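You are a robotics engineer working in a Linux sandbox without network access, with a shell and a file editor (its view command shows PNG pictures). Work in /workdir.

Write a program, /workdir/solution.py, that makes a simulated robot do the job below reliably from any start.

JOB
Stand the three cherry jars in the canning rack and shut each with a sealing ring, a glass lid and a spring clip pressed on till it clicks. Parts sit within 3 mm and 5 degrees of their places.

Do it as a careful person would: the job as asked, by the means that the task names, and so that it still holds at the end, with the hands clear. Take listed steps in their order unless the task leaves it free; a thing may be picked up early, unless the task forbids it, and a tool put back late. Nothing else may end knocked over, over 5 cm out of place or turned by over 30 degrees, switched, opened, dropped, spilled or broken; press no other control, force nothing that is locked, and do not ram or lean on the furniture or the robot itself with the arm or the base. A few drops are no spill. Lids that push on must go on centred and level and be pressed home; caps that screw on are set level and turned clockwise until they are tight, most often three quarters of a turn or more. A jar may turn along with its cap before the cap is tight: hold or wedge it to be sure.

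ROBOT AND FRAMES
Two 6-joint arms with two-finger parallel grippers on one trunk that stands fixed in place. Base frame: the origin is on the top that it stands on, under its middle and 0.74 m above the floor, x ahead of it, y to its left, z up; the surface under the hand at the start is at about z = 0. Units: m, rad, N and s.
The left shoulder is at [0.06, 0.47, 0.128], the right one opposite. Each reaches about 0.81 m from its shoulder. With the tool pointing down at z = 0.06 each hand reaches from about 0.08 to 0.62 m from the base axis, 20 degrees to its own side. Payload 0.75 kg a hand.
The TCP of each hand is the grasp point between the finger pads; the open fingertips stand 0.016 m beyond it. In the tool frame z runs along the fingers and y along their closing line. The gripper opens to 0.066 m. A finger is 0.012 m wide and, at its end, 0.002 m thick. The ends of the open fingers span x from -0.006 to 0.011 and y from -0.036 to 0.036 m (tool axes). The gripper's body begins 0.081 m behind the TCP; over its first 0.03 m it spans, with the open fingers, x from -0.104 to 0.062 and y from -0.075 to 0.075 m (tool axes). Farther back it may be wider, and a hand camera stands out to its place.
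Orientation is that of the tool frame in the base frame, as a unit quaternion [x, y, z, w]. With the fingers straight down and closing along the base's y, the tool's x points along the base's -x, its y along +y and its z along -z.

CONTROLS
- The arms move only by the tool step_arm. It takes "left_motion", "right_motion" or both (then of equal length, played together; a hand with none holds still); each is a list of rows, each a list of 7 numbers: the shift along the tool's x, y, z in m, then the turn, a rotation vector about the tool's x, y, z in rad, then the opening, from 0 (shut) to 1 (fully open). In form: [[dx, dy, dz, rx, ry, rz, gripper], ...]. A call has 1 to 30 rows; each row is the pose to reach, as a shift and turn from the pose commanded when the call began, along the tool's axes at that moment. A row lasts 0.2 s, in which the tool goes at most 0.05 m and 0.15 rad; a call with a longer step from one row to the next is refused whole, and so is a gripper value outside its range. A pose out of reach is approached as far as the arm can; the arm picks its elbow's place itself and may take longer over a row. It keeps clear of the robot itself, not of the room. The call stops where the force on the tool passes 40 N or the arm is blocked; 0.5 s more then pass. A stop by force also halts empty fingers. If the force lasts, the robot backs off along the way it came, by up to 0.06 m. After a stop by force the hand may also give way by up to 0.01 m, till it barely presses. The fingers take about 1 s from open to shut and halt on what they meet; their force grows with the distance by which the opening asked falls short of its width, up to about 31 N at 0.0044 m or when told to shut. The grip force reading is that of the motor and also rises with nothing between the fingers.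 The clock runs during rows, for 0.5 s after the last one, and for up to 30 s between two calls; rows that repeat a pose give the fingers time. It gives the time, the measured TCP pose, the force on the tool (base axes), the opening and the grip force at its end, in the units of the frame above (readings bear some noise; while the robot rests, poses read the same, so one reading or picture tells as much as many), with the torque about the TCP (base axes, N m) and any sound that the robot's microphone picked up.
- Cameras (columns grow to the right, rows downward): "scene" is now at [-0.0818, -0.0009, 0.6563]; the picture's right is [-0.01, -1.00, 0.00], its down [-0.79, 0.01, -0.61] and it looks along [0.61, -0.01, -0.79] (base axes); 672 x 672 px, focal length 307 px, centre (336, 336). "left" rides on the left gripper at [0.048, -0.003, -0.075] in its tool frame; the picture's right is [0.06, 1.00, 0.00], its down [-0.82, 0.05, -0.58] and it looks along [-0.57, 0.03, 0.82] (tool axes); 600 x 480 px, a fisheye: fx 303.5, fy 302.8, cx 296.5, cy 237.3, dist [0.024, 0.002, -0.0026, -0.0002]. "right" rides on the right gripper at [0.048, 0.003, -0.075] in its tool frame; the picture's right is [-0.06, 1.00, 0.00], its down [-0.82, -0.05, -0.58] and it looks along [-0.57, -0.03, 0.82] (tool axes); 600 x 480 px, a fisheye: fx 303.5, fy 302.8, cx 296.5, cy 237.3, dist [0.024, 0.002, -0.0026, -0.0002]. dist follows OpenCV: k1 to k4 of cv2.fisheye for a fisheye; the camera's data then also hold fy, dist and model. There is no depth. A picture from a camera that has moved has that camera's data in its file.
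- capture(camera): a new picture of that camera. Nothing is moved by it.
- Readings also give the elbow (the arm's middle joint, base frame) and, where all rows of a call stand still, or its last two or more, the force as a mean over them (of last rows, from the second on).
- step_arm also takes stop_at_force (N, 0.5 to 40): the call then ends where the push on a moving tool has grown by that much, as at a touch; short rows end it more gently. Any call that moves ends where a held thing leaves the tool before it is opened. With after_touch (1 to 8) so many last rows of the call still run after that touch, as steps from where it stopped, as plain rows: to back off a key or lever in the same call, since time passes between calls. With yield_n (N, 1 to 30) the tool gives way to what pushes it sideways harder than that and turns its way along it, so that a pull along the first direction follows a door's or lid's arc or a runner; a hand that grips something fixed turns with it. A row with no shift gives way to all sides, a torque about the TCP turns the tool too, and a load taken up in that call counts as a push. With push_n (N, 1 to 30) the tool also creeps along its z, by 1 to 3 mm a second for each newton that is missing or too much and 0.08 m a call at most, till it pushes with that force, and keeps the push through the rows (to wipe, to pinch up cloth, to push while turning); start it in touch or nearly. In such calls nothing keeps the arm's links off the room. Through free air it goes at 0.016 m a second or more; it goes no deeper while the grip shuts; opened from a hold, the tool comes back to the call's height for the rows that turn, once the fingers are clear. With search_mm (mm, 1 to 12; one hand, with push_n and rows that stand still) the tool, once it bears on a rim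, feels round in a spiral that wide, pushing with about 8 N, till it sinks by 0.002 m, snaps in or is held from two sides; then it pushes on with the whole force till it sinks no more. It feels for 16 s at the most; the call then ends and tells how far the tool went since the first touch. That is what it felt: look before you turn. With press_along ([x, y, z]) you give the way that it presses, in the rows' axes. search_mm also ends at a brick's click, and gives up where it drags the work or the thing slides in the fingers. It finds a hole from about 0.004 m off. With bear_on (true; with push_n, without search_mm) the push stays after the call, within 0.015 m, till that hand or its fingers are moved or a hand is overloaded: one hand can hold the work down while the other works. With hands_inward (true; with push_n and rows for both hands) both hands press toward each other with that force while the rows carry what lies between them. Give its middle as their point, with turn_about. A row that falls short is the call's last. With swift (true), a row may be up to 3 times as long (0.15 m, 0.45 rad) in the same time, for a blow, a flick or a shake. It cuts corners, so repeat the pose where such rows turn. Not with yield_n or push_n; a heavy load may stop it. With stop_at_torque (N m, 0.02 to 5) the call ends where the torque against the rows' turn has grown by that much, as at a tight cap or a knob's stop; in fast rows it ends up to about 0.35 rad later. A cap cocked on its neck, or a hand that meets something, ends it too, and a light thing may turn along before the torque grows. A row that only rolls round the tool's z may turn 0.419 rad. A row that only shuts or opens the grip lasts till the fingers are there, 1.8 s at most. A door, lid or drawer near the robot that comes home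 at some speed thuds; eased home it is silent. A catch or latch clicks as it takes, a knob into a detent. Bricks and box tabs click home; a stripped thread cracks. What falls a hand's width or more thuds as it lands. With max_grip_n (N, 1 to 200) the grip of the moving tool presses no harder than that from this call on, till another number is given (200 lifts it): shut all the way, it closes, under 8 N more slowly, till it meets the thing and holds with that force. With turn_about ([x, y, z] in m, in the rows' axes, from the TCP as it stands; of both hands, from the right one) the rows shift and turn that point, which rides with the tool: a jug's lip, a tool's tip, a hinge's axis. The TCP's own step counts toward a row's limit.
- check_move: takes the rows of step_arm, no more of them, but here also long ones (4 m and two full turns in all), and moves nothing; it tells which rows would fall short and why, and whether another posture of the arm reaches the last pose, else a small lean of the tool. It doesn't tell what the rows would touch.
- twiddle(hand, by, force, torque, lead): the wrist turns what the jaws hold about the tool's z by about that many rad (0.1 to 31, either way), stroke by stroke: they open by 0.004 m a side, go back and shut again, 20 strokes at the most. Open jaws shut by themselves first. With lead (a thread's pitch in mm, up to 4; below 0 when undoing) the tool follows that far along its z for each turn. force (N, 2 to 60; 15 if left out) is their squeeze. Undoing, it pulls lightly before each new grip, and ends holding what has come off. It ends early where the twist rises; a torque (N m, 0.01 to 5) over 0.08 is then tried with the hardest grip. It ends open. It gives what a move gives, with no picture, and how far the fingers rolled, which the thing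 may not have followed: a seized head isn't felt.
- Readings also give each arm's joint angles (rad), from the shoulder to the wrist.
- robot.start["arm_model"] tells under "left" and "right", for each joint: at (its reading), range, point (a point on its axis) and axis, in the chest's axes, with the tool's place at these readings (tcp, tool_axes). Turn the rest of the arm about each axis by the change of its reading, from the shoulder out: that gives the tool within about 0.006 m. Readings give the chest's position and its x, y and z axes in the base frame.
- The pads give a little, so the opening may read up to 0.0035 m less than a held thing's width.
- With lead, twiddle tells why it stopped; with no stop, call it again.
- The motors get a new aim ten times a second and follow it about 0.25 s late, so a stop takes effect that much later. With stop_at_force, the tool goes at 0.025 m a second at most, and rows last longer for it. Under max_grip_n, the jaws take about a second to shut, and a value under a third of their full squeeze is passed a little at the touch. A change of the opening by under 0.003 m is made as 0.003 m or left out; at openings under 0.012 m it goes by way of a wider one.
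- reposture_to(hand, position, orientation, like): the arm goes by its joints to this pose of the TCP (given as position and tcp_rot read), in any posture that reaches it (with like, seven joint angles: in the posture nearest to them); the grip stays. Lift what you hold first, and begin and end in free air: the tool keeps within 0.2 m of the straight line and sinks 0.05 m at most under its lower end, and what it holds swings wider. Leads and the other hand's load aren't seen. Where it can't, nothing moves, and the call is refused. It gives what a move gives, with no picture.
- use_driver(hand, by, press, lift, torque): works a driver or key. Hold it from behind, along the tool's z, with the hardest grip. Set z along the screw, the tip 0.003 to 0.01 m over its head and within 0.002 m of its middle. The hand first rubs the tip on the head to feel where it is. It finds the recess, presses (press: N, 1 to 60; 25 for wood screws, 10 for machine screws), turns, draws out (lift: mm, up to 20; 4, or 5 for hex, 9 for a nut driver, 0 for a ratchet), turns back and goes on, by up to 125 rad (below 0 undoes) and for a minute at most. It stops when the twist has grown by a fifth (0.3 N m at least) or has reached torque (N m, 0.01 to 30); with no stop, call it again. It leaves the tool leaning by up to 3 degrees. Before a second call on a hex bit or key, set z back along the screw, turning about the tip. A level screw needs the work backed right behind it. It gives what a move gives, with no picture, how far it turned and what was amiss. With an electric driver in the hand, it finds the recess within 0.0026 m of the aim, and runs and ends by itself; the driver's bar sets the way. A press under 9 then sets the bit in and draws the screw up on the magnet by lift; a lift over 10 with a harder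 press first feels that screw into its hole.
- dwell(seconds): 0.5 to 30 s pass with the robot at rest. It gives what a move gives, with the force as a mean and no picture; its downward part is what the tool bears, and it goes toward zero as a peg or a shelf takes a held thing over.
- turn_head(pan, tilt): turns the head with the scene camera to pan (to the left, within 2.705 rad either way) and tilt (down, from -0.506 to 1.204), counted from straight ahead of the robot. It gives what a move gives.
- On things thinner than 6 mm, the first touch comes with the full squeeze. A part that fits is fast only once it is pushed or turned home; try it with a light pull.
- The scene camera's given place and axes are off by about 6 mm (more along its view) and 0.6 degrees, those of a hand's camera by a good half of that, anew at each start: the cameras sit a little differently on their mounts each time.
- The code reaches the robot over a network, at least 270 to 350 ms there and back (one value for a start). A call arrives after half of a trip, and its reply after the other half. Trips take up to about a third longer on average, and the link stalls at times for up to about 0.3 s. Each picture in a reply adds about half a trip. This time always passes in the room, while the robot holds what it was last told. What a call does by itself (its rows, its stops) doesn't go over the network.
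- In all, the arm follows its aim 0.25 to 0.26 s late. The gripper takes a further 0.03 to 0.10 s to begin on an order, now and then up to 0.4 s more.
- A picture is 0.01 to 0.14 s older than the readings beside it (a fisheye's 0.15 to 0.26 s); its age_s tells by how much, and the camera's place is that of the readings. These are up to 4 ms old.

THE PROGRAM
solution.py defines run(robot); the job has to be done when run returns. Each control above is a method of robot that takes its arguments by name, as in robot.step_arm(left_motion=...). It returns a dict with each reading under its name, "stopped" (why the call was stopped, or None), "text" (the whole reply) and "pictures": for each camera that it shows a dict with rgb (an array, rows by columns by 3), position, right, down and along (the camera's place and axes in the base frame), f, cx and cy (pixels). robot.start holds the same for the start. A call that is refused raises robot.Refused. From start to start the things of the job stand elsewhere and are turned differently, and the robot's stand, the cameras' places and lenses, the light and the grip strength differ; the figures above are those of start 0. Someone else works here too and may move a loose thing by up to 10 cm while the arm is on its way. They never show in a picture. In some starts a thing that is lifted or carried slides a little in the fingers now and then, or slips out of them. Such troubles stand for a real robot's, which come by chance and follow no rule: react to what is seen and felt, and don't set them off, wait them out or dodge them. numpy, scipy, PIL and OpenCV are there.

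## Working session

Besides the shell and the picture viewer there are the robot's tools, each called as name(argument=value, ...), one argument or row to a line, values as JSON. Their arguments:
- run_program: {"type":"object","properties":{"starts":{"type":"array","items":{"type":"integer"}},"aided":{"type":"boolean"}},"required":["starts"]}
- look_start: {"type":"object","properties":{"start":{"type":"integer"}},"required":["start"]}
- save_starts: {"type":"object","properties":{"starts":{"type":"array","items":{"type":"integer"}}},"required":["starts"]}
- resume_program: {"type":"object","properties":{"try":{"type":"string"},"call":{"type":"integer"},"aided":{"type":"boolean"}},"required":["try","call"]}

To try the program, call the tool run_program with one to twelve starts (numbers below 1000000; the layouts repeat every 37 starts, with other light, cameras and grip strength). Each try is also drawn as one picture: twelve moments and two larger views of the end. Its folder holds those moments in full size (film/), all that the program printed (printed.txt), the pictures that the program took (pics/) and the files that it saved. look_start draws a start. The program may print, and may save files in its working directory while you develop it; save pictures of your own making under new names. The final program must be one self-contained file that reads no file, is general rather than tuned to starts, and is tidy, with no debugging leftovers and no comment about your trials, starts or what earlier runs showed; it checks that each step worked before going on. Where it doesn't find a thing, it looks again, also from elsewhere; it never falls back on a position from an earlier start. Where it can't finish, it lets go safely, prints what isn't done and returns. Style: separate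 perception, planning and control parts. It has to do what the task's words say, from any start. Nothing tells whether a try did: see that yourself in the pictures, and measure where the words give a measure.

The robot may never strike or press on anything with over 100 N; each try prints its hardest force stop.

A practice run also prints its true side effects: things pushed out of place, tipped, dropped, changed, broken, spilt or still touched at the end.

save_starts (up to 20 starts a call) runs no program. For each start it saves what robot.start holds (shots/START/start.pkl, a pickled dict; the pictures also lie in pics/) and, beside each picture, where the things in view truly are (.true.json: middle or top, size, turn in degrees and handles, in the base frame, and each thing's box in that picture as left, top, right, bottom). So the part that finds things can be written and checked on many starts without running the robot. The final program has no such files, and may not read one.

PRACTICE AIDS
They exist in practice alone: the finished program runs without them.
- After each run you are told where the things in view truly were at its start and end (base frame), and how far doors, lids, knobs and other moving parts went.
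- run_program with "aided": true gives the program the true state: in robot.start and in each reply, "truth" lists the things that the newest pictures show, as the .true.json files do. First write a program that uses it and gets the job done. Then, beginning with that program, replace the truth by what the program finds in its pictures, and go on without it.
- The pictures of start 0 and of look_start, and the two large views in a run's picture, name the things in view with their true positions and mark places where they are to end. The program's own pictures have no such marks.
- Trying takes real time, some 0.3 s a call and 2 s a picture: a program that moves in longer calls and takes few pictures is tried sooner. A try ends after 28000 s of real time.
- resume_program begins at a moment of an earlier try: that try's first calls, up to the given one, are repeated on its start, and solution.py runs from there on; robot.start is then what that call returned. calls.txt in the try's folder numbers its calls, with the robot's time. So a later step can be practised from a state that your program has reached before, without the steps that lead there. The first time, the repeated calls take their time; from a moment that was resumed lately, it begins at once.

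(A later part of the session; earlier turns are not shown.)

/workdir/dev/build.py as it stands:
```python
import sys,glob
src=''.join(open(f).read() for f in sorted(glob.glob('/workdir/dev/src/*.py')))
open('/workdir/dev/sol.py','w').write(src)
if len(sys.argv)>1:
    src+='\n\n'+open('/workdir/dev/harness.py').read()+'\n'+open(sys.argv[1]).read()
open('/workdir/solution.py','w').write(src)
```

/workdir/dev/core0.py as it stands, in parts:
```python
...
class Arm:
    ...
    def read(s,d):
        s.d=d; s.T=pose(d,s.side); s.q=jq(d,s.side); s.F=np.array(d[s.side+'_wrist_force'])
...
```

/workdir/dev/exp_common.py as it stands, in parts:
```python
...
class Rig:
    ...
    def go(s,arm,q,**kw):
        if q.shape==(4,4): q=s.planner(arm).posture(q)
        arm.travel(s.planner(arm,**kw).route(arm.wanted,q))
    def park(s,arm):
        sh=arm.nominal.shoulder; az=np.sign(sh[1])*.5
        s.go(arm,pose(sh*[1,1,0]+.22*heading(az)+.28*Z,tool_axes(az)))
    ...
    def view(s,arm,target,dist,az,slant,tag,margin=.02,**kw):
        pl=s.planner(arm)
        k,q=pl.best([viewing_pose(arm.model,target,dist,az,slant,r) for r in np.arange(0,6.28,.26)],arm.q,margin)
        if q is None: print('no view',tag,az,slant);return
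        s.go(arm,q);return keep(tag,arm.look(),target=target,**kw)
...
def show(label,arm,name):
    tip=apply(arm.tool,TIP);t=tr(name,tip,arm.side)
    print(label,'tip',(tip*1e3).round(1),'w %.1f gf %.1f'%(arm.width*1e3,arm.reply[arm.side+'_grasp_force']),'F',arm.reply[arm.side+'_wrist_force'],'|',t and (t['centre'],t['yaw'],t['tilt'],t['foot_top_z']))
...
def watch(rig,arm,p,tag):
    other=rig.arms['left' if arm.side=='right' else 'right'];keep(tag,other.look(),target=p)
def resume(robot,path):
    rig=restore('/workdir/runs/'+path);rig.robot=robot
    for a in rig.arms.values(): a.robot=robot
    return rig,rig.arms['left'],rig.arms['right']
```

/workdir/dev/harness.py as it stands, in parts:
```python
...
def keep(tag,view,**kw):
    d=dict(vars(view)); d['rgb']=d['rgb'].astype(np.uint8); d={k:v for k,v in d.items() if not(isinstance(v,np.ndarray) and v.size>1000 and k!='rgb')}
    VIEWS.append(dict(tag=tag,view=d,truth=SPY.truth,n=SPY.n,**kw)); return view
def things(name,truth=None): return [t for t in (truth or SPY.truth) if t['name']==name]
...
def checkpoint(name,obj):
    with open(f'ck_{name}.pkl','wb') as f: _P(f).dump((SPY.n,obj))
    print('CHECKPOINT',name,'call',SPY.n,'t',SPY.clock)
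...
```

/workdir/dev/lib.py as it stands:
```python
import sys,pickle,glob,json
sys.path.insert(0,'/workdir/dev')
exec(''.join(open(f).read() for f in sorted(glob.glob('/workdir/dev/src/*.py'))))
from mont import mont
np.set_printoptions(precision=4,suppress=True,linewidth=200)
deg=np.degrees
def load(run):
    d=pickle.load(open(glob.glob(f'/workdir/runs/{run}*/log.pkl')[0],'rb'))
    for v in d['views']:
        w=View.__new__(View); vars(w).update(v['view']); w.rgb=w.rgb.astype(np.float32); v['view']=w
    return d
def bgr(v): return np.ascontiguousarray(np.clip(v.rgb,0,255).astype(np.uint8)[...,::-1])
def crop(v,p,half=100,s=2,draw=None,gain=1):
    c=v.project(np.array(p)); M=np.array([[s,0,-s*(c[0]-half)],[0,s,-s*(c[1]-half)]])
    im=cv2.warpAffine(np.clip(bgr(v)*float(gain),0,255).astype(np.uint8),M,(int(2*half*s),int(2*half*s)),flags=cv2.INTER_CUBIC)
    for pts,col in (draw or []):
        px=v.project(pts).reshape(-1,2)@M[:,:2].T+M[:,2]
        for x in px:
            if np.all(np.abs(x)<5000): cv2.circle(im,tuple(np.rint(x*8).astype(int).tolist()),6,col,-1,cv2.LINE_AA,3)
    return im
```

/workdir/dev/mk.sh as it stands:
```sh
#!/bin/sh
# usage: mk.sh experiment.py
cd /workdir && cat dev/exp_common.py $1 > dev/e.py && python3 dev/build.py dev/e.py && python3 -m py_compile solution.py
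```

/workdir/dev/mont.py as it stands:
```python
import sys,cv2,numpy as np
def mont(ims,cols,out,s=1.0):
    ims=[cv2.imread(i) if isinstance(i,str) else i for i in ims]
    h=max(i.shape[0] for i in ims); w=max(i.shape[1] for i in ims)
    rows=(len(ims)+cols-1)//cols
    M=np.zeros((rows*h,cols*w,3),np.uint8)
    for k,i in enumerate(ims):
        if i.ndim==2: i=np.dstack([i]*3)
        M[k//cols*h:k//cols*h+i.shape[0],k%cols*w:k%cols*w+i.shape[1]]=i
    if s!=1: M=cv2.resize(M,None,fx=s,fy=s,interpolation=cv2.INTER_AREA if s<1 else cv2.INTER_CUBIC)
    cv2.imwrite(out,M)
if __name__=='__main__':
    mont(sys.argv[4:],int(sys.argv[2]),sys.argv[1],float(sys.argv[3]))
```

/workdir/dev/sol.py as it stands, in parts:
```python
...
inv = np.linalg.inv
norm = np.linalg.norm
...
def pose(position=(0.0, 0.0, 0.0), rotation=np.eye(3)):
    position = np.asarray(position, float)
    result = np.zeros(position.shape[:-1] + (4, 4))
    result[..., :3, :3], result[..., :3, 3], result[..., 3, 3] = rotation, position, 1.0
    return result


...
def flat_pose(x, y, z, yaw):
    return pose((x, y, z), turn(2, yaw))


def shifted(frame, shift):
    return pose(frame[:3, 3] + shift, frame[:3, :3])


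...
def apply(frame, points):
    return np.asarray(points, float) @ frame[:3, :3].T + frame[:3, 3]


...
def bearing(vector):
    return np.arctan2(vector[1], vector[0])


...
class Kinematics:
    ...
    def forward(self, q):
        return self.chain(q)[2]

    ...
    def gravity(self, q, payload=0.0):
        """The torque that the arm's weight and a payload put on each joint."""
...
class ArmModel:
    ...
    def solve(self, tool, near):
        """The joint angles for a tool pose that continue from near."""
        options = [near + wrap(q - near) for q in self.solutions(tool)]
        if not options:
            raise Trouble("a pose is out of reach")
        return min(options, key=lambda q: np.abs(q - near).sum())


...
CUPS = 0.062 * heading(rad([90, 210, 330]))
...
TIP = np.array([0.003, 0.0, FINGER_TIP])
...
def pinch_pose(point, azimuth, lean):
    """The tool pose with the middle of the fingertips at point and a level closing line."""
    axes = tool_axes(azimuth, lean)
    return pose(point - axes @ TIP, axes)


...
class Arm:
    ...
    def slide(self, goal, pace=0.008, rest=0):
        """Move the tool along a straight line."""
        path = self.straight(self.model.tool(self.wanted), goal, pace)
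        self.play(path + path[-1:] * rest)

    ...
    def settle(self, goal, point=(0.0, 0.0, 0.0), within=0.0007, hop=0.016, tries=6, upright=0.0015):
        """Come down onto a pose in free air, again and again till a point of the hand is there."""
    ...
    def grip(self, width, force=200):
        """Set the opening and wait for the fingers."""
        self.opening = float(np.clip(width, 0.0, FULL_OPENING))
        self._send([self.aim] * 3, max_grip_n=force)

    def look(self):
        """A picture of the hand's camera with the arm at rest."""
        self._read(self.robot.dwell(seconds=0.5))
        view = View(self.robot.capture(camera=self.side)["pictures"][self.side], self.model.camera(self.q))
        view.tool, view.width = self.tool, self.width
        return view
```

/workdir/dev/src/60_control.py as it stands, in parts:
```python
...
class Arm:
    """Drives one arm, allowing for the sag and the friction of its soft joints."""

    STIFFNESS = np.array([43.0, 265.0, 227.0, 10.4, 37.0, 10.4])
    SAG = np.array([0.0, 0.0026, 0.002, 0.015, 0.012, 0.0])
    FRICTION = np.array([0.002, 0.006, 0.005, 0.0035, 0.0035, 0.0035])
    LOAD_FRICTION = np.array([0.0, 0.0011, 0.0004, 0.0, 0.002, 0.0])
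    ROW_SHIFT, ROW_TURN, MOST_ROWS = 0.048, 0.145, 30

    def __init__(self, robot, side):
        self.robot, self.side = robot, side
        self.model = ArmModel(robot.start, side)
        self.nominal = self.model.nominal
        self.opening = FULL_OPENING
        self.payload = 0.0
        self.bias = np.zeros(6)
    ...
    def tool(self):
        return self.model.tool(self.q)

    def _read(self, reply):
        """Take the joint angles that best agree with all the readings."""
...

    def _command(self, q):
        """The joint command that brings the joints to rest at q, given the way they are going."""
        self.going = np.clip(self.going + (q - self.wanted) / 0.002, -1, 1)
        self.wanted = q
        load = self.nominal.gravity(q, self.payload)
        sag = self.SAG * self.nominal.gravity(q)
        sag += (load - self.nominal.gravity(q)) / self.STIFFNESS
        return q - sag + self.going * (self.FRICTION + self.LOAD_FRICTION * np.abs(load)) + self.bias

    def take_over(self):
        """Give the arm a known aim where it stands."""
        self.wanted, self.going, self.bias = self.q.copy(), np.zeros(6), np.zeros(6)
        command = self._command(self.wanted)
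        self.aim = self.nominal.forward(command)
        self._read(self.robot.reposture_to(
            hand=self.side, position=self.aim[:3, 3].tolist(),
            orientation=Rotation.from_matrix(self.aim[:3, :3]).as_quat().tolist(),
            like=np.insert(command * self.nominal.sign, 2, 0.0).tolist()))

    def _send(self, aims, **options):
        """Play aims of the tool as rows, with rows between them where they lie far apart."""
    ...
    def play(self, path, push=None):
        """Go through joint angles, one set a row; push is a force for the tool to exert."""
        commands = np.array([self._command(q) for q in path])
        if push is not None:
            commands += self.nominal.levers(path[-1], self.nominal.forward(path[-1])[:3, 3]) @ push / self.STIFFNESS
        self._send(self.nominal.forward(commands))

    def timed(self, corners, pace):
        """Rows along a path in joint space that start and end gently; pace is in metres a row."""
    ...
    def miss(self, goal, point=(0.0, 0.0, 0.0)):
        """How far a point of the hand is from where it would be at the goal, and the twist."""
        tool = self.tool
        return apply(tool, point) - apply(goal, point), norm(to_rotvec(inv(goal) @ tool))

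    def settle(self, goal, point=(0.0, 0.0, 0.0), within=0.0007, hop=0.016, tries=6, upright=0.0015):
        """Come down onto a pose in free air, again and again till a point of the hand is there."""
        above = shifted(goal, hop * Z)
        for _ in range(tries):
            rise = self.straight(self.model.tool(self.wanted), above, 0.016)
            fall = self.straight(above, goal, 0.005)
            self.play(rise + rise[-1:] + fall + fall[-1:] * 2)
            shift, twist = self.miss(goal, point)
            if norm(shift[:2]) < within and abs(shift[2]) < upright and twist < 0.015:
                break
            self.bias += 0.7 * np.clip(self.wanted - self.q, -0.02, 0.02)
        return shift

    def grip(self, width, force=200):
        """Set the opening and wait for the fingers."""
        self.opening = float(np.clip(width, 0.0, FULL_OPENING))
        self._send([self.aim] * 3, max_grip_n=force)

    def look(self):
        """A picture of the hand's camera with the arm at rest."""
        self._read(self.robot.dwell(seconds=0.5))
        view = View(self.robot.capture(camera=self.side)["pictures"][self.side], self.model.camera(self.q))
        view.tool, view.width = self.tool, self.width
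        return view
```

```bash
cd /workdir/dev && cat > a.py <<'E'
from lib import *
d=load('011')
for n,k,kw,r in d['log'][-5:]:
    print(n,k,{a:(np.array(b)*1e3).round(1).tolist() if 'motion' in a else b for a,b in kw.items()},r['right_gripper_width'],r['right_grasp_force'],r['right_position'],r['right_wrist_force'],r['right_joint angles'],r['clock'])
print(d['log'][-2][3]['text'][:700])
E
python3 a.py; ls ../runs/011_start0 ../runs/011_start0/film
```

```text
91 step_arm {'right_motion': [[0.5, -0.2, 3.3, 0.4, -0.3, 0.4, 1000.0], [1.0, -0.4, 6.5, 0.7, -0.5, 0.9, 1000.0], [1.5, -0.7, 9.8, 1.1, -0.8, 1.3, 1000.0], [1.5, -0.7, 9.8, 1.1, -0.8, 1.3, 1000.0], [1.5, -0.7, 9.8, 1.1, -0.8, 1.3, 1000.0]]} 0.066 0.0 [0.3433, -0.2529, 0.0355] [0.8, 0.2, 4.1] [0.703, 0.115, 0.0, 2.128, -0.127, 0.761, 0.906] 203.4
93 dwell {'seconds': 0.5} 0.066 0.1 [0.3431, -0.2531, 0.0351] [0.3, 1.1, 3.4] [0.703, 0.115, 0.0, 2.129, -0.127, 0.761, 0.906] 205.3
95 step_arm {'right_motion': [[0.0, 0.0, -0.0, -0.0, -0.0, -0.0, 0.0], [0.0, 0.0, -0.0, -0.0, -0.0, -0.0, 0.0], [0.0, 0.0, -0.0, -0.0, -0.0, -0.0, 0.0]], 'max_grip_n': 12} 0.0563 12.3 [0.3434, -0.2543, 0.0349] [-1.1, -1.3, 5.9] [0.7, 0.115, 0.0, 2.129, -0.127, 0.761, 0.906] 207.9
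97 step_arm {'right_motion': [[-2.9, 2.1, -8.7, -12.1, -10.4, 0.8, 0.0], [-5.1, 4.3, -12.9, -20.2, -16.2, 0.3, 0.0], [-5.1, 4.3, -12.9, -20.2, -16.2, 0.3, 0.0], [-5.1, 4.3, -12.9, -20.2, -16.2, 0.3, 0.0]]} 0.0259 0.0 [0.3431, -0.2537, 0.0409] [-2.4, -1.6, -0.7] [0.7, 0.105, 0.0, 2.119, -0.122, 0.784, 0.895] 210.9
98 reposture_to {'hand': 'right', 'position': [0.3457730293826187, -0.2516579302357483, 0.04664090399909479], 'orientation': [0.057549532406641825, 0.9944021928668333, 0.021861812672170192, 0.085874276055738], 'like': [0.7001871837613325, 0.09252306290544009, 0.0, 2.113528459324808, -0.12207827248515575, 0.783902623557546, 0.8957656858429419]} 0.0052 28.5 [0.3425, -0.2539, 0.0408] [-1.5, -2.7, 0.0] [0.7, 0.105, 0.0, 2.119, -0.12, 0.787, 0.895] 211.9
clock: 210.9
left_position: [0.2636, 0.136, 0.1571]
left_tcp_rot: [0.317, 0.855, -0.035, 0.409]
left_wrist_force: [-0.7, 1.2, -0.8]
left_mean force: [0.1, 0.21, 1.08]
left_torque: [0.07, -0.07, 0.04]
left_gripper_width: 0.0659
left_grasp_force: 0.1
left_joint angles: [1.323, -0.145, 0.0, 2.217, -1.019, 0.744, 1.283]
left_elbow: [0.0641, 0.4552, 0.4332]
right_position: [0.3431, -0.2537, 0.0409]
right_tcp_rot: [0.058, 0.995, 0.015, 0.079]
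right_wrist_force: [-2.4, -1.6, -0.7]
right_mean force: [1.31, 1.29, -5.06]
right_torque: [0.11, -0.2, 0.01]
right_gripper_width: 0.0259
right_grasp_force: 0.0
right_joint angles: [0.7, 0.105, 0.0, 2.119, -0.122, 0.784, 0.895]
right_elbow: [0.1289, -0.4122, 0
../runs/011_start0:
calls.txt
film
film.png
log.pkl
pics
printed.txt
solution.py

../runs/011_start0/film:
00_143s.png
01_152s.png
02_152s.png
03_161s.png
04_172s.png
05_172s.png
06_185s.png
07_185s.png
08_197s.png
09_208s.png
10_208s.png
11_212s.png
```

View /workdir/runs/011_start0/film.png

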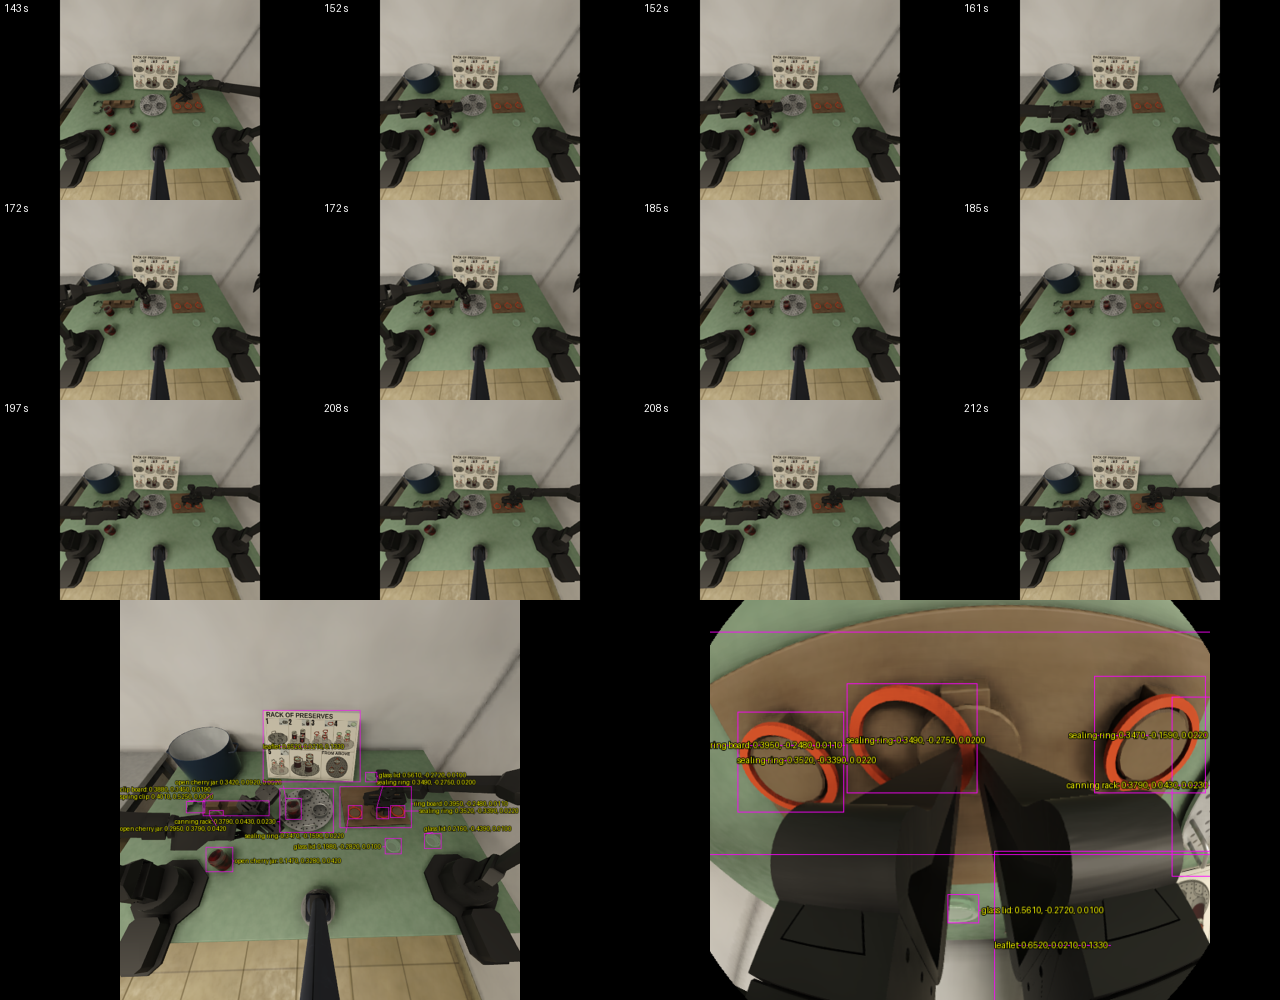

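```bash
cd /workdir && cat > dev/x4.py <<'E'
@dev_run
def run(robot):
    rig,L,R=resume(robot,'010_start0/ck_jar.pkl');rig.park(L)
    for k,lean,z,w,az in ((0,0,.017,.054,0),(2,.2,.014,.054,0),(1,0,.017,.054,0)):
        t=things('sealing ring',rig.truth)[k];c=np.array(t['centre'])*[1,1,0]-.0045*X
        G=pinch_pose(c+z*Z,az,lean)
        rig.go(R,shifted(G,.04*Z));R.settle(shifted(G,.01*Z),TIP);R.slide(G,.004,2)
        R.grip(w);show('grip',R,'sealing ring');keep('r',R.look(),target=c+.02*Z)
        try:
            for h in (.001,.003,.008,.03):
                R.slide(shifted(G,h*Z),.002,2);show('lift',R,'sealing ring');keep('r',R.look(),target=apply(R.tool,TIP))
            R.slide(G,.004,2)
        except Trouble as e:
            print(e);show('lost',R,'sealing ring');keep('lost',R.look(),target=apply(R.tool,TIP))
        R.grip(.066);R.slide(shifted(G,.04*Z))
E
dev/mk.sh dev/x4.py
```

```text
(no output)
```

resume_program(
  try="010_start0",
  call=82,
  aided=true,
)

```text
start 0: the program ran to its end; ended at 268 s after 60 calls; force stops 0; side effects: none; picture: runs/012_start0/film.png
truly, at the start (base frame, m): canning rack middle [0.379, 0.043, 0.023], turned -82.0 degrees; open cherry jar middle [0.161, 0.165, 0.042], turned 170.0 degrees; sealing ring middle [0.348, -0.159, 0.022], turned -89.0 degrees; glass lid middle [0.198, -0.282, 0.01], turned 170.0 degrees; open cherry jar middle [0.147, 0.328, 0.042], turned 149.0 degrees; sealing ring middle [0.35, -0.249, 0.022], turned -89.0 degrees; glass lid middle [0.216, -0.439, 0.01], turned -70.0 degrees; open cherry jar middle [0.295, 0.379, 0.042], turned -119.0 degrees; sealing ring middle [0.352, -0.339, 0.022], turned -89.0 degrees; glass lid middle [0.561, -0.272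, 0.01], turned -164.0 degrees; spring clip middle [0.401, 0.525, 0.007], turned 107.0 degrees; spring clip middle [0.323, 0.215, 0.012], turned 167.0 degrees; spring clip middle [0.318, 0.49, 0.011], turned -45.0 degrees; ring board middle [0.395, -0.247, 0.011], turned -89.0 degrees; clip board middle [0.388, 0.345, 0.019], turned -90.0 degrees; leaflet middle [0.652, 0.021, 0.133], turned -94.0 degrees
truly, at the end (base frame, m): canning rack middle [0.379, 0.043, 0.023], turned -82.0 degrees; open cherry jar middle [0.342, 0.092, 0.052], turned -171.0 degrees; sealing ring middle [0.347, -0.159, 0.022], turned -87.0 degrees; glass lid middle [0.198, -0.282, 0.01], turned 170.0 degrees; open cherry jar middle [0.147, 0.328, 0.042], turned 149.0 degrees; sealing ring middle [0.351, -0.249, 0.022], turned -87.0 degrees; glass lid middle [0.216, -0.439, 0.01], turned -70.0 degrees; open cherry jar middle [0.295, 0.379, 0.042], turned -119.0 degrees; sealing ring middle [0.354, -0.339, 0.022], turned -85.0 degrees; glass lid middle [0.561, -0.272, 0.01], turned -164.0 degrees; spring clip middle [0.401, 0.525, 0.007], turned 107.0 degrees; spring clip middle [0.323, 0.215, 0.012], turned 167.0 degrees; spring clip middle [0.318, 0.49, 0.011], turned -45.0 degrees; ring board middle [0.395, -0.247, 0.011], turned -89.0 degrees; clip board middle [0.388, 0.345, 0.019], turned -90.0 degrees; leaflet middle [0.652, 0.021, 0.133], turned -94.0 degrees
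grip tip [ 343.  -159.    16.5] w 56.2 gf 16.9 F [-0.7, -1.9, 6.8] | ([0.348, -0.158, 0.022], -89.0, 0, [0.02, 0.023])
lift tip [ 341.7 -160.4   16.6] w 56.2 gf 17.0 F [-1.1, -1.8, -2.6] | ([0.346, -0.16, 0.022], -89.0, 0, [0.02, 0.023])
the right arm was stopped: stopped in row 3 (right hand): the held thing left the tool; the commanded pose is now the measured one
lost tip [ 343.  -159.1   20.9] w 56.0 gf 12.8 F [2.3, 1.3, -0.1] | ([0.347, -0.158, 0.022], -87.0, 0, [0.02, 0.023])
grip tip [ 348.  -339.2   12.3] w 56.2 gf 12.9 F [1.2, 0.8, 7.9] | ([0.352, -0.339, 0.022], -88.0, 0, [0.02, 0.023])
lift tip [ 346.3 -340.2   12.2] w 56.2 gf 12.6 F [5.2, 2.4, -1.9] | ([0.351, -0.34, 0.022], -89.0, 1, [0.02, 0.024])
the right arm was stopped: stopped in row 3 (right hand): the held thing left the tool; the commanded pose is now the measured one
lost tip [ 346.8 -340.5   15.5] w 55.6 gf 5.9 F [-1.5, -0.5, -0.6] | ([0.353, -0.34, 0.022], -85.0, 2, [0.02, 0.025])
grip tip [ 346.4 -248.9   15.9] w 56.2 gf 16.8 F [3.8, 2.4, 9.2] | ([0.35, -0.248, 0.022], -89.0, 0, [0.02, 0.023])
lift tip [ 345.4 -250.3   16.2] w 56.2 gf 17.0 F [1.8, 2.0, -2.9] | ([0.349, -0.25, 0.022], -89.0, 0, [0.02, 0.023])
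the right arm was stopped: stopped in row 3 (right hand): the held thing left the tool; the commanded pose is now the measured one
lost tip [ 345.9 -250.4   21. ] w 56.2 gf 13.5 F [-1.2, -0.5, 0.2] | ([0.351, -0.249, 0.023], -87.0, 3, [0.019, 0.026])
calls 142 real 126 cpu 1
```

```bash
cd /workdir/dev && cat > a.py <<'E'
from lib import *
d=load('012')
mont([crop(v['view'],v['target'],140,1.5) for v in d['views']],3,'v/a.png')
E
python3 a.py
```

```text
(no output)
```

View /workdir/dev/v/a.png

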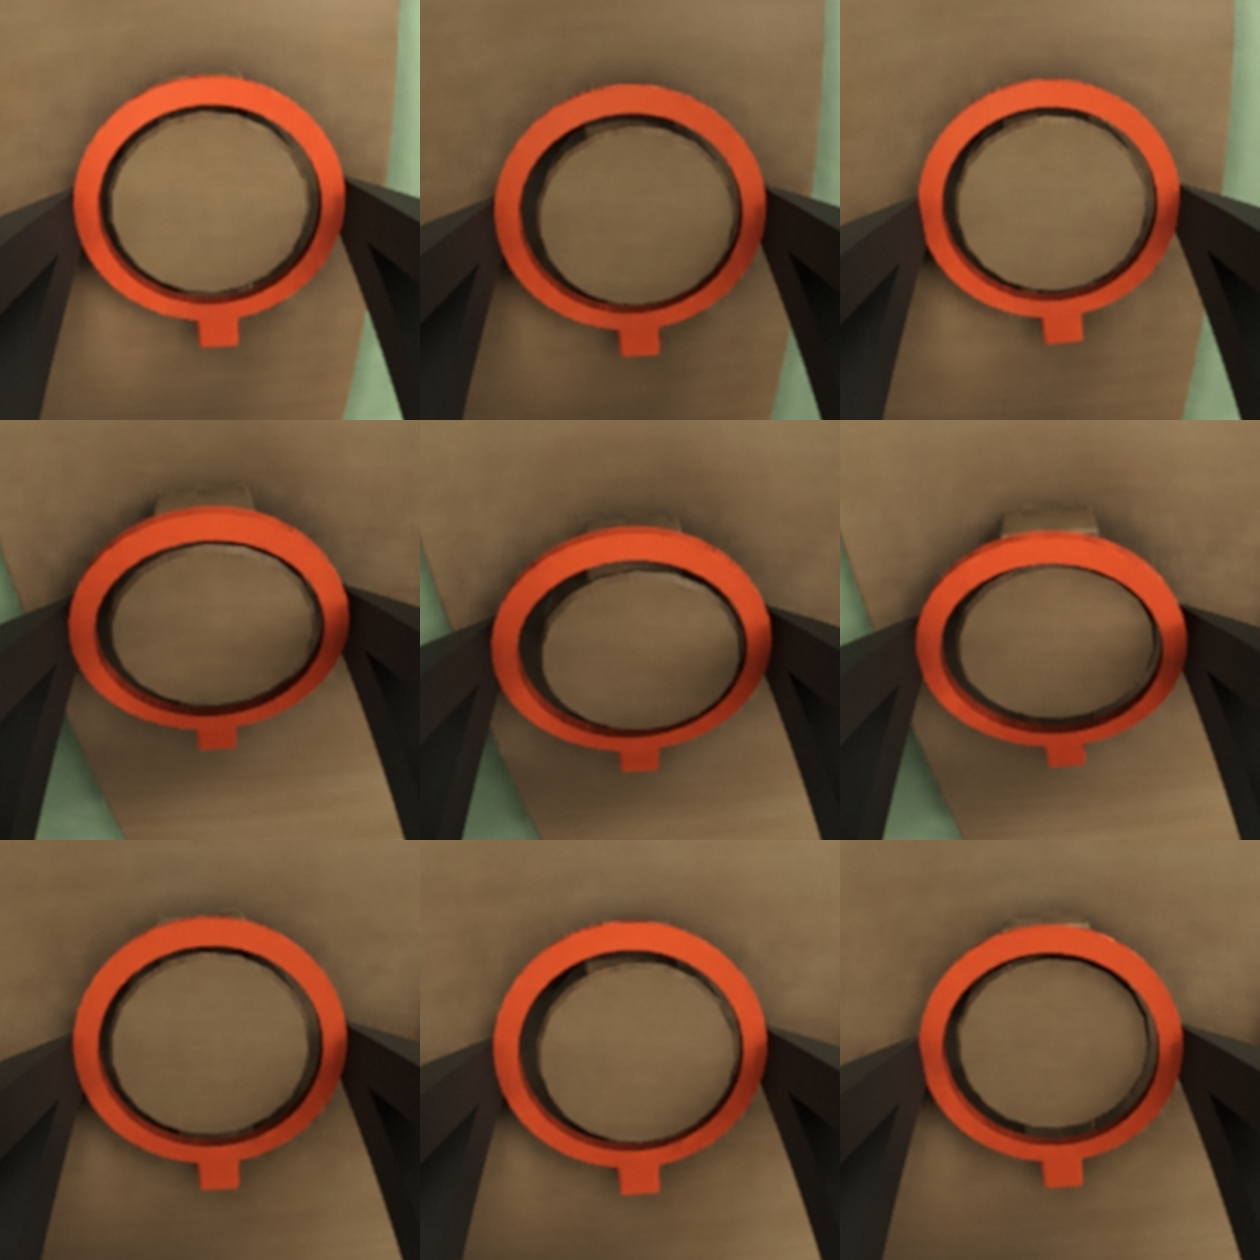

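```bash
cd /workdir && cat > dev/x4.py <<'E'
@dev_run
def run(robot):
    rig,L,R=resume(robot,'010_start0/ck_jar.pkl');rig.park(L)
    t=things('glass lid',rig.truth)[0];c=np.array(t['centre'])*[1,1,0]
    G=pinch_pose(c+.010*Z,bearing(c-R.nominal.shoulder),.0)
    rig.go(R,shifted(G,.04*Z));R.settle(shifted(G,.013*Z),TIP);R.slide(G,.004,2)
    try:
        R.grip(0,15);show('gripped',R,'glass lid');R.slide(shifted(G,.04*Z),.006,2);show('lifted',R,'glass lid');R.slide(G,.004,2)
    except Trouble as e: print(e)
    R.grip(.066,200);R.slide(shifted(G,.04*Z))
    for k,z,w,f,pace,dx in ((0,.012,.048,200,.015,0),(1,.012,.0,3,.006,0),(2,.012,.048,200,.006,.002),(0,.012,.0,6,.015,-.002)):
        t=things('sealing ring',rig.truth)[k];c=np.array(t['centre'])*[1,1,0]+(dx-.0045)*X
        G=pinch_pose(c+z*Z,0,0)
        rig.go(R,shifted(G,.04*Z));R.settle(shifted(G,.014*Z),TIP);R.slide(G,.004,2)
        R.grip(w,f);show('grip',R,'sealing ring')
        try:
            R.slide(shifted(G,.03*Z),pace,2);show('lift',R,'sealing ring');keep('r',R.look(),target=apply(R.tool,TIP))
            R.slide(G,.004,2)
        except Trouble as e:
            print(str(e)[25:80]);show('lost',R,'sealing ring');keep('lost',R.look(),target=apply(R.tool,TIP))
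        R.grip(.066);R.slide(shifted(G,.04*Z))
E
dev/mk.sh dev/x4.py
```

```text
(no output)
```

resume_program(
  try="010_start0",
  call=82,
  aided=true,
)

```text
start 0: the program ran to its end; ended at 298 s after 67 calls; force stops 0; side effects: none; picture: runs/013_start0/film.png
truly, at the start (base frame, m): canning rack middle [0.379, 0.043, 0.023], turned -82.0 degrees; open cherry jar middle [0.161, 0.165, 0.042], turned 170.0 degrees; sealing ring middle [0.348, -0.159, 0.022], turned -89.0 degrees; glass lid middle [0.198, -0.282, 0.01], turned 170.0 degrees; open cherry jar middle [0.147, 0.328, 0.042], turned 149.0 degrees; sealing ring middle [0.35, -0.249, 0.022], turned -89.0 degrees; glass lid middle [0.216, -0.439, 0.01], turned -70.0 degrees; open cherry jar middle [0.295, 0.379, 0.042], turned -119.0 degrees; sealing ring middle [0.352, -0.339, 0.022], turned -89.0 degrees; glass lid middle [0.561, -0.272, 0.01], turned -164.0 degrees; spring clip middle [0.401, 0.525, 0.007], turned 107.0 degrees; spring clip middle [0.323, 0.215, 0.012], turned 167.0 degrees; spring clip middle [0.318, 0.49, 0.011], turned -45.0 degrees; ring board middle [0.395, -0.247, 0.011], turned -89.0 degrees; clip board middle [0.388, 0.345, 0.019], turned -90.0 degrees; leaflet middle [0.652, 0.021, 0.133], turned -94.0 degrees
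truly, at the end (base frame, m): canning rack middle [0.379, 0.043, 0.023], turned -82.0 degrees; open cherry jar middle [0.342, 0.092, 0.052], turned -171.0 degrees; sealing ring middle [0.347, -0.157, 0.022], turned -74.0 degrees; glass lid middle [0.197, -0.28, 0.01], turned 170.0 degrees; open cherry jar middle [0.147, 0.328, 0.042], turned 149.0 degrees; sealing ring middle [0.35, -0.249, 0.022], turned -88.0 degrees; glass lid middle [0.216, -0.439, 0.01], turned -70.0 degrees; open cherry jar middle [0.295, 0.379, 0.042], turned -119.0 degrees; sealing ring middle [0.354, -0.336, 0.022], turned -83.0 degrees; glass lid middle [0.561, -0.272, 0.01], turned -164.0 degrees; spring clip middle [0.401, 0.525, 0.007], turned 107.0 degrees; spring clip middle [0.323, 0.215, 0.012], turned 167.0 degrees; spring clip middle [0.318, 0.49, 0.011], turned -45.0 degrees; ring board middle [0.395, -0.248, 0.011], turned -88.0 degrees; leaflet middle [0.652, 0.021, 0.133], turned -94.0 degrees; clip board middle [0.388, 0.345, 0.019], turned -90.0 degrees
gripped tip [ 197.2 -281.7   10. ] w 54.6 gf 14.9 F [-0.5, -2.8, 7.3] | ([0.196, -0.281, 0.01], 170.0, 0, [0.0, 0.019])
lifted tip [ 197.5 -282.6   49.8] w 54.6 gf 14.5 F [0.4, 0.5, -7.1] | ([0.197, -0.281, 0.049], 170.0, 0, [0.04, 0.059])
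grip tip [ 343.8 -158.9   11.4] w 55.7 gf 25.9 F [1.2, 1.6, 5.5] | ([0.348, -0.158, 0.022], -89.0, 0, [0.02, 0.023])
: stopped in row 3 (right hand): the held thing left th
lost tip [ 344.3 -159.    41.3] w 47.6 gf 0.1 F [1.6, 2.1, -0.7] | ([0.347, -0.159, 0.022], -83.0, 0, [0.02, 0.023])
grip tip [ 345.  -249.2   10.8] w 56.6 gf 2.9 F [-2.0, -0.8, 2.7] | ([0.35, -0.249, 0.022], -89.0, 0, [0.02, 0.023])
: stopped in row 5 (right hand): the held thing left th
lost tip [ 346.4 -248.8   40.9] w 11.5 gf 0.0 F [2.4, 3.3, 0.1] | ([0.35, -0.248, 0.022], -88.0, 0, [0.02, 0.023])
grip tip [ 348.5 -340.3   10.1] w 55.0 gf 31.0 F [1.4, 0.2, 2.5] | ([0.352, -0.34, 0.022], -89.0, 0, [0.02, 0.023])
: stopped in row 3 (right hand): the held thing left th
lost tip [ 349.4 -339.1   27.5] w 48.2 gf 0.1 F [0.1, 1.0, -0.4] | ([0.355, -0.335, 0.023], -83.0, 20, [0.011, 0.036])
grip tip [ 340.5 -159.1   11. ] w 55.8 gf 5.3 F [-2.3, -1.7, 4.2] | ([0.347, -0.158, 0.022], -82.0, 0, [0.02, 0.023])
: stopped in row 4 (right hand): the held thing left th
lost tip [ 340.  -159.1   43.7] w 16.0 gf 0.2 F [0.6, -0.8, 0.6] | ([0.347, -0.157, 0.022], -74.0, 0, [0.02, 0.023])
calls 149 real 128 cpu 1
```

```bash
cd /workdir && cat > dev/x4.py <<'E'
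@dev_run
def run(robot):
    rig,L,R=resume(robot,'010_start0/ck_jar.pkl');rig.park(L)
    for k,off,z,w0,az in ((0,(.0335,0),.017,.022,0),(1,(0,.0258),.0205,.007,0),(2,(0,.0),.016,.066,1.0)):
        t=things('sealing ring',rig.truth)[k];c=np.array(t['centre'])*[1,1,0]+(-.0045)*X
        G=pinch_pose(c+np.r_[off,z],az,0)
        R.grip(w0);rig.go(R,shifted(G,.04*Z));print(R.settle(shifted(G,.005*Z),TIP,within=.0005));R.slide(G,.003,2);keep('r',R.look(),target=c+.02*Z)
        R.grip(0,15);show('grip',R,'sealing ring');keep('r',R.look(),target=c+.02*Z)
        try:
            R.slide(shifted(G,.03*Z),.006,2);show('lift',R,'sealing ring');keep('r',R.look(),target=c+.045*Z)
            R.slide(G,.004,2)
        except Trouble as e:
            print(str(e)[25:80]);show('lost',R,'sealing ring');keep('lost',R.look(),target=c+.02*Z)
        R.grip(w0+.003 if w0<.06 else w0);R.slide(shifted(G,.04*Z))
E
dev/mk.sh dev/x4.py
```

```text
(no output)
```

resume_program(
  try="010_start0",
  call=82,
  aided=true,
)

```text
start 0: the program ran to its end; ended at 284 s after 61 calls; force stops 0; side effects: none; picture: runs/014_start0/film.png
truly, at the start (base frame, m): canning rack middle [0.379, 0.043, 0.023], turned -82.0 degrees; open cherry jar middle [0.161, 0.165, 0.042], turned 170.0 degrees; sealing ring middle [0.348, -0.159, 0.022], turned -89.0 degrees; glass lid middle [0.198, -0.282, 0.01], turned 170.0 degrees; open cherry jar middle [0.147, 0.328, 0.042], turned 149.0 degrees; sealing ring middle [0.35, -0.249, 0.022], turned -89.0 degrees; glass lid middle [0.216, -0.439, 0.01], turned -70.0 degrees; open cherry jar middle [0.295, 0.379, 0.042], turned -119.0 degrees; sealing ring middle [0.352, -0.339, 0.022], turned -89.0 degrees; glass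 lid middle [0.561, -0.272, 0.01], turned -164.0 degrees; spring clip middle [0.401, 0.525, 0.007], turned 107.0 degrees; spring clip middle [0.323, 0.215, 0.012], turned 167.0 degrees; spring clip middle [0.318, 0.49, 0.011], turned -45.0 degrees; ring board middle [0.395, -0.247, 0.011], turned -89.0 degrees; clip board middle [0.388, 0.345, 0.019], turned -90.0 degrees; leaflet middle [0.652, 0.021, 0.133], turned -94.0 degrees
truly, at the end (base frame, m): canning rack middle [0.379, 0.043, 0.023], turned -82.0 degrees; open cherry jar middle [0.342, 0.092, 0.052], turned -171.0 degrees; sealing ring middle [0.344, -0.162, 0.022], turned -92.0 degrees; glass lid middle [0.198, -0.282, 0.01], turned 170.0 degrees; open cherry jar middle [0.147, 0.328, 0.042], turned 149.0 degrees; sealing ring middle [0.349, -0.249, 0.022], turned -75.0 degrees; glass lid middle [0.216, -0.439, 0.01], turned -70.0 degrees; open cherry jar middle [0.295, 0.379, 0.042], turned -119.0 degrees; sealing ring middle [0.351, -0.34, 0.022], turned -89.0 degrees; glass lid middle [0.561, -0.272, 0.01], turned -164.0 degrees; spring clip middle [0.401, 0.525, 0.007], turned 107.0 degrees; spring clip middle [0.323, 0.215, 0.012], turned 167.0 degrees; spring clip middle [0.318, 0.49, 0.011], turned -45.0 degrees; ring board middle [0.393, -0.25, 0.011], turned -88.0 degrees; clip board middle [0.388, 0.345, 0.019], turned -90.0 degrees; canning pot middle [0.628, 0.51, 0.085], turned -90.0 degrees
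[ 0.0007 -0.0001 -0.0005]
grip tip [ 376.6 -161.5   15.6] w 9.4 gf 16.1 F [2.4, -0.8, 5.2] | ([0.346, -0.16, 0.022], -93.0, 0, [0.02, 0.024])
lift tip [ 377.2 -160.    45.2] w 9.4 gf 15.8 F [0.4, 0.3, -5.8] | ([0.347, -0.158, 0.052], -93.0, 0, [0.05, 0.053])
[-0.0001  0.0003 -0.0001]
grip tip [ 345.8 -223.6   19.3] w 0.0 gf 1.1 F [1.7, 0.2, 2.6] | ([0.351, -0.245, 0.023], -75.0, 15, [0.013, 0.034])
lift tip [ 345.6 -223.4   49.7] w 0.0 gf 1.6 F [1.0, 0.1, -5.5] | ([0.351, -0.246, 0.022], -76.0, 2, [0.019, 0.025])
[-0.0002 -0.0004 -0.0001]
grip tip [ 346.9 -340.5   15. ] w 55.4 gf 13.6 F [-0.1, -0.3, 3.1] | ([0.351, -0.34, 0.022], -89.0, 0, [0.02, 0.023])
: stopped in row 4 (right hand): the held thing left th
lost tip [ 347.8 -340.4   39.6] w 0.0 gf 0.0 F [1.6, 0.8, 0.5] | ([0.351, -0.34, 0.022], -89.0, 0, [0.02, 0.023])
calls 143 real 129 cpu 1
```

```bash
cd /workdir/dev && sed -i "s/load('012')/load('014')/" a.py && python3 a.py
```

```text
(no output)
```

View /workdir/dev/v/a.png

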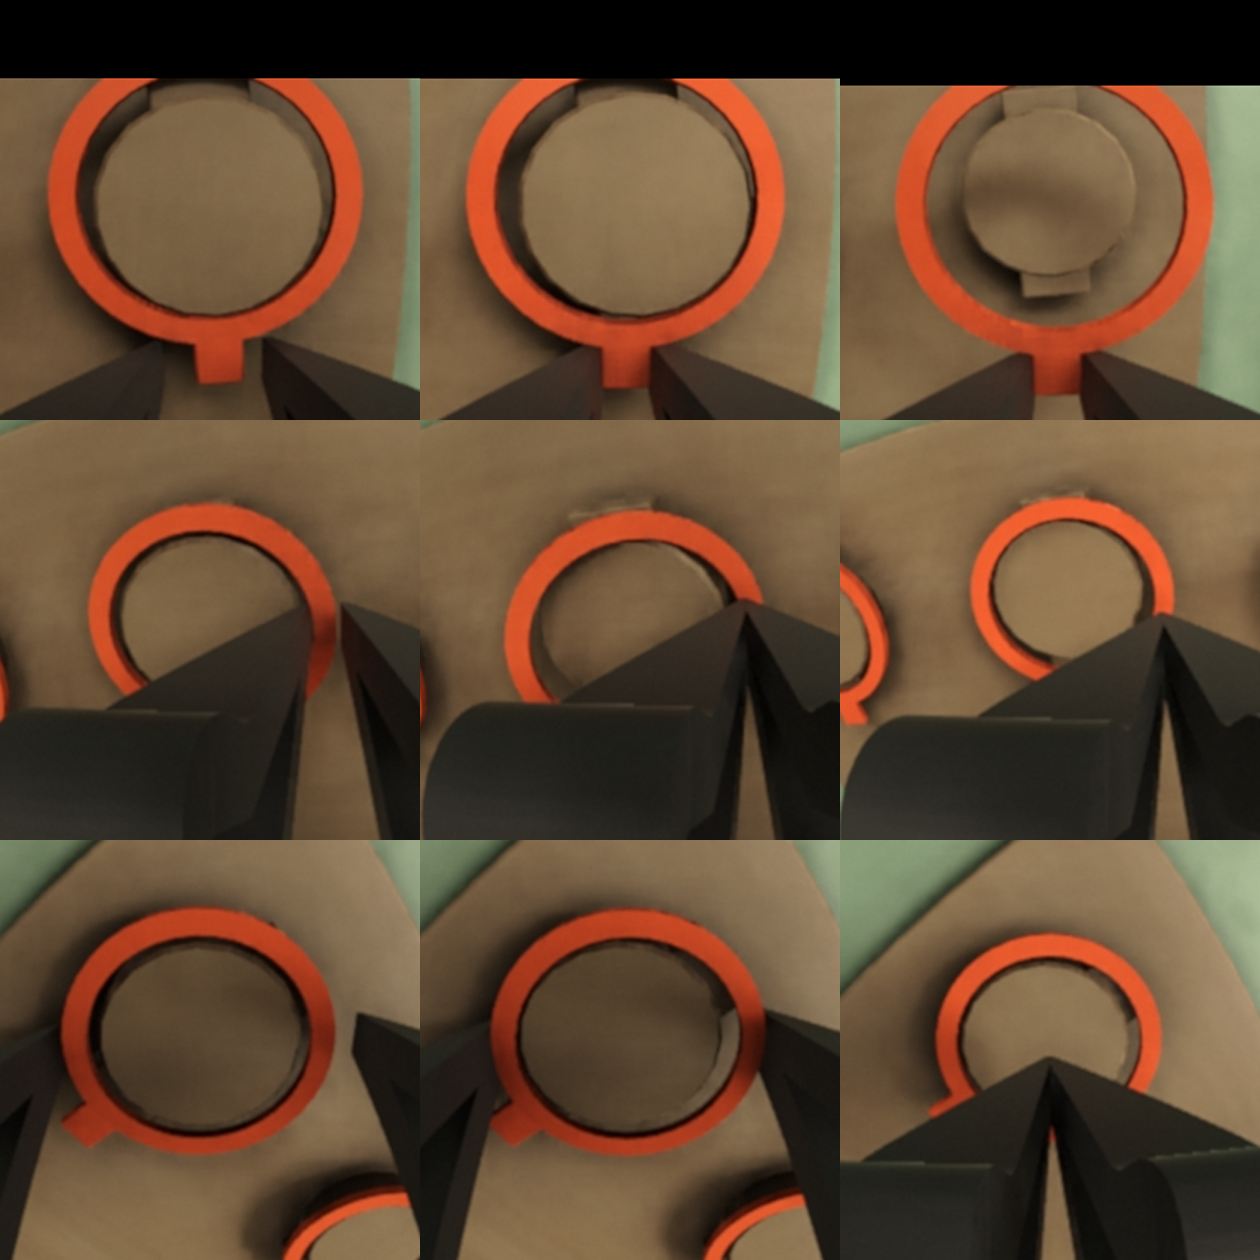

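```bash
cd /workdir
python3 - <<'E'
s=open('dev/src/60_control.py').read()
a=s.index('    def _command(self, q):');b=s.index('    def take_over')
s=s[:a]+'''    def _balanced(self, q):
        """The joint command that just bears the weight of arm and payload at q."""
        own = self.nominal.gravity(q)
        return q - self.SAG * own - (self.nominal.gravity(q, self.payload) - own) / self.STIFFNESS

    def _command(self, q):
        """The joint command that brings the joints to rest at q, given the way they are going."""
        self.going = np.clip(self.going + (q - self.wanted) / 0.002, -1, 1)
        self.wanted = q
        friction = self.FRICTION + self.LOAD_FRICTION * np.abs(self.nominal.gravity(q, self.payload))
        return self._balanced(q) + self.going * friction + self.bias

    def _ease(self):
        """Aim at where the arm stands, so that no joint is left straining against its friction."""
        self.wanted, self.going, self.bias = self.q.copy(), np.zeros(6), np.zeros(6)
        return self._balanced(self.q)

'''+s[b:]
s=s.replace('''        self.wanted, self.going, self.bias = self.q.copy(), np.zeros(6), np.zeros(6)
        command = self._command(self.wanted)
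        self.aim''','''        command = self._ease()
        self.aim''')
s=s.replace('''        commands = np.array([self._command(q) for q in path])
''','''        idle = np.ptp([self.wanted, *path], axis=0) < 0.003
        commands = np.array([np.where(idle, self._balanced(self.q), self._command(q)) for q in path])
''')
a=s.index('    def settle(');b=s.index('    def grip(')
s=s[:a]+'''    def settle(self, goal, point=TIP, within=0.0007, hop=0.014, tries=6):
        """Come down onto a pose in free air, again and again till a point of the hand is there."""
        q = self.model.solve(goal, self.wanted)
        lift = self.model.solve(shifted(goal, hop * Z), q) - q
        lift = np.where(np.abs(lift) < self.LEAST_SWING, np.copysign(self.LEAST_SWING, lift), lift)
        for _ in range(tries):
            self.play(list(self.timed([self.wanted, q + lift], 0.025))
                      + [q + share * lift for share in (1, 0.66, 0.33, 0, 0, 0)])
            shift, twist = self.miss(goal, point)
            if norm(shift * (1, 1, 0.5)) < within and twist < 0.015:
                break
            self.bias += 0.7 * np.clip(q - self.q, -0.02, 0.02)
        return shift

'''+s[b:]
s=s.replace("self._send([self.aim] * 3, max_grip_n=force)","self._send([self.nominal.forward(self._ease())] * 3, max_grip_n=force)")
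s=s.replace("        self._read(self.robot.dwell(seconds=0.5))\n","        self._send([self.nominal.forward(self._ease())] * 2)\n")
s=s.replace("    ROW_SHIFT,","    LEAST_SWING = np.array([0.012, 0.015, 0.015, 0.02, 0.02, 0.02])\n    ROW_SHIFT,")
open('dev/src/60_control.py','w').write(s)
E
cat > dev/x5.py <<'E'
@dev_run
def run(robot):
    rig,L,R=resume(robot,'010_start0/ck_jar.pkl');cup=min(apply(rig.cal.rack,CUPS),key=lambda c:c[0]);rig.park(L)
    cup=np.array([.342,.092,0])
    rig.view(L,cup+.09*Z,.16,bearing(cup-L.nominal.shoulder)+.4,1.1,'watch')
    t=things('sealing ring',rig.truth)[1];c=np.array(t['centre'])*[1,1,0]-.0045*X
    G=pinch_pose(c+.0345*X+.0195*Z,0,.3);R.grip(.022)
    rig.go(R,shifted(G,.04*Z));n=SPY.n;print(R.settle(shifted(G,.006*Z)),SPY.n-n);R.slide(G,.003,2);print(R.miss(G,TIP))
    R.grip(0,15);print(R.miss(G,TIP));show('grip',R,'sealing ring');H=inv(R.tool)@pose(c+.02*Z)
    R.slide(shifted(G,.04*Z),.006,2);show('lifted',R,'sealing ring');keep('ring2',R.look(),target=apply(R.tool@H,[0,0,0]))
    az=bearing(cup-R.nominal.shoulder)+.3
    P=flat_pose(*cup[:2],.092,az)@inv(H)
    rig.go(R,shifted(P,.03*Z));n=SPY.n;print(R.settle(shifted(P,.005*Z),H[:3,3],.0005),SPY.n-n);R.slide(P,.003,2);print(R.miss(P,H[:3,3]))
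    show('on jar',R,'sealing ring');keep('ring3',R.look(),target=cup+.09*Z);watch(rig,R,cup+.09*Z,'w1');print(R.miss(P,H[:3,3]))
    R.grip(.02);R.slide(shifted(P,.03*Z),.006,2);show('released',R,'sealing ring');keep('ring4',R.look(),target=cup+.09*Z);watch(rig,R,cup+.09*Z,'w3')
    checkpoint('ring',rig);R.grip(.066)
    t=things('glass lid',rig.truth)[0];c=np.array(t['centre'])*[1,1,0]
    G=pinch_pose(c+.011*Z,bearing(c-R.nominal.shoulder),.3)
    rig.go(R,shifted(G,.04*Z));n=SPY.n;print(R.settle(shifted(G,.013*Z)),SPY.n-n);R.slide(G,.004,2);print(R.miss(G,TIP))
    R.grip(0,15);print(R.miss(G,TIP));H=inv(R.tool)@pose(c);R.slide(shifted(G,.04*Z),.006,2);show('lifted',R,'glass lid');keep('lid2',R.look(),target=apply(R.tool,TIP))
    P=pinch_pose(cup+.098*Z,az-1.0,.3)
    rig.go(R,shifted(P,.04*Z));n=SPY.n;print(R.settle(shifted(P,.011*Z)),SPY.n-n);show('over jar',R,'glass lid')
    R.slide(P,.003,2);show('on jar',R,'glass lid');watch(rig,R,cup+.09*Z,'w4');R.grip(.066);R.slide(shifted(P,.03*Z),.006,2);show('released',R,'glass lid');keep('lid4',R.look(),target=cup+.1*Z);watch(rig,R,cup+.09*Z,'w5')
    rig.park(L);rig.view(R,cup+.1*Z,.16,bearing(cup-R.nominal.shoulder),1.15,'watch');checkpoint('lid',rig)
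E
dev/mk.sh dev/x5.py
```

```text
(no output)
```

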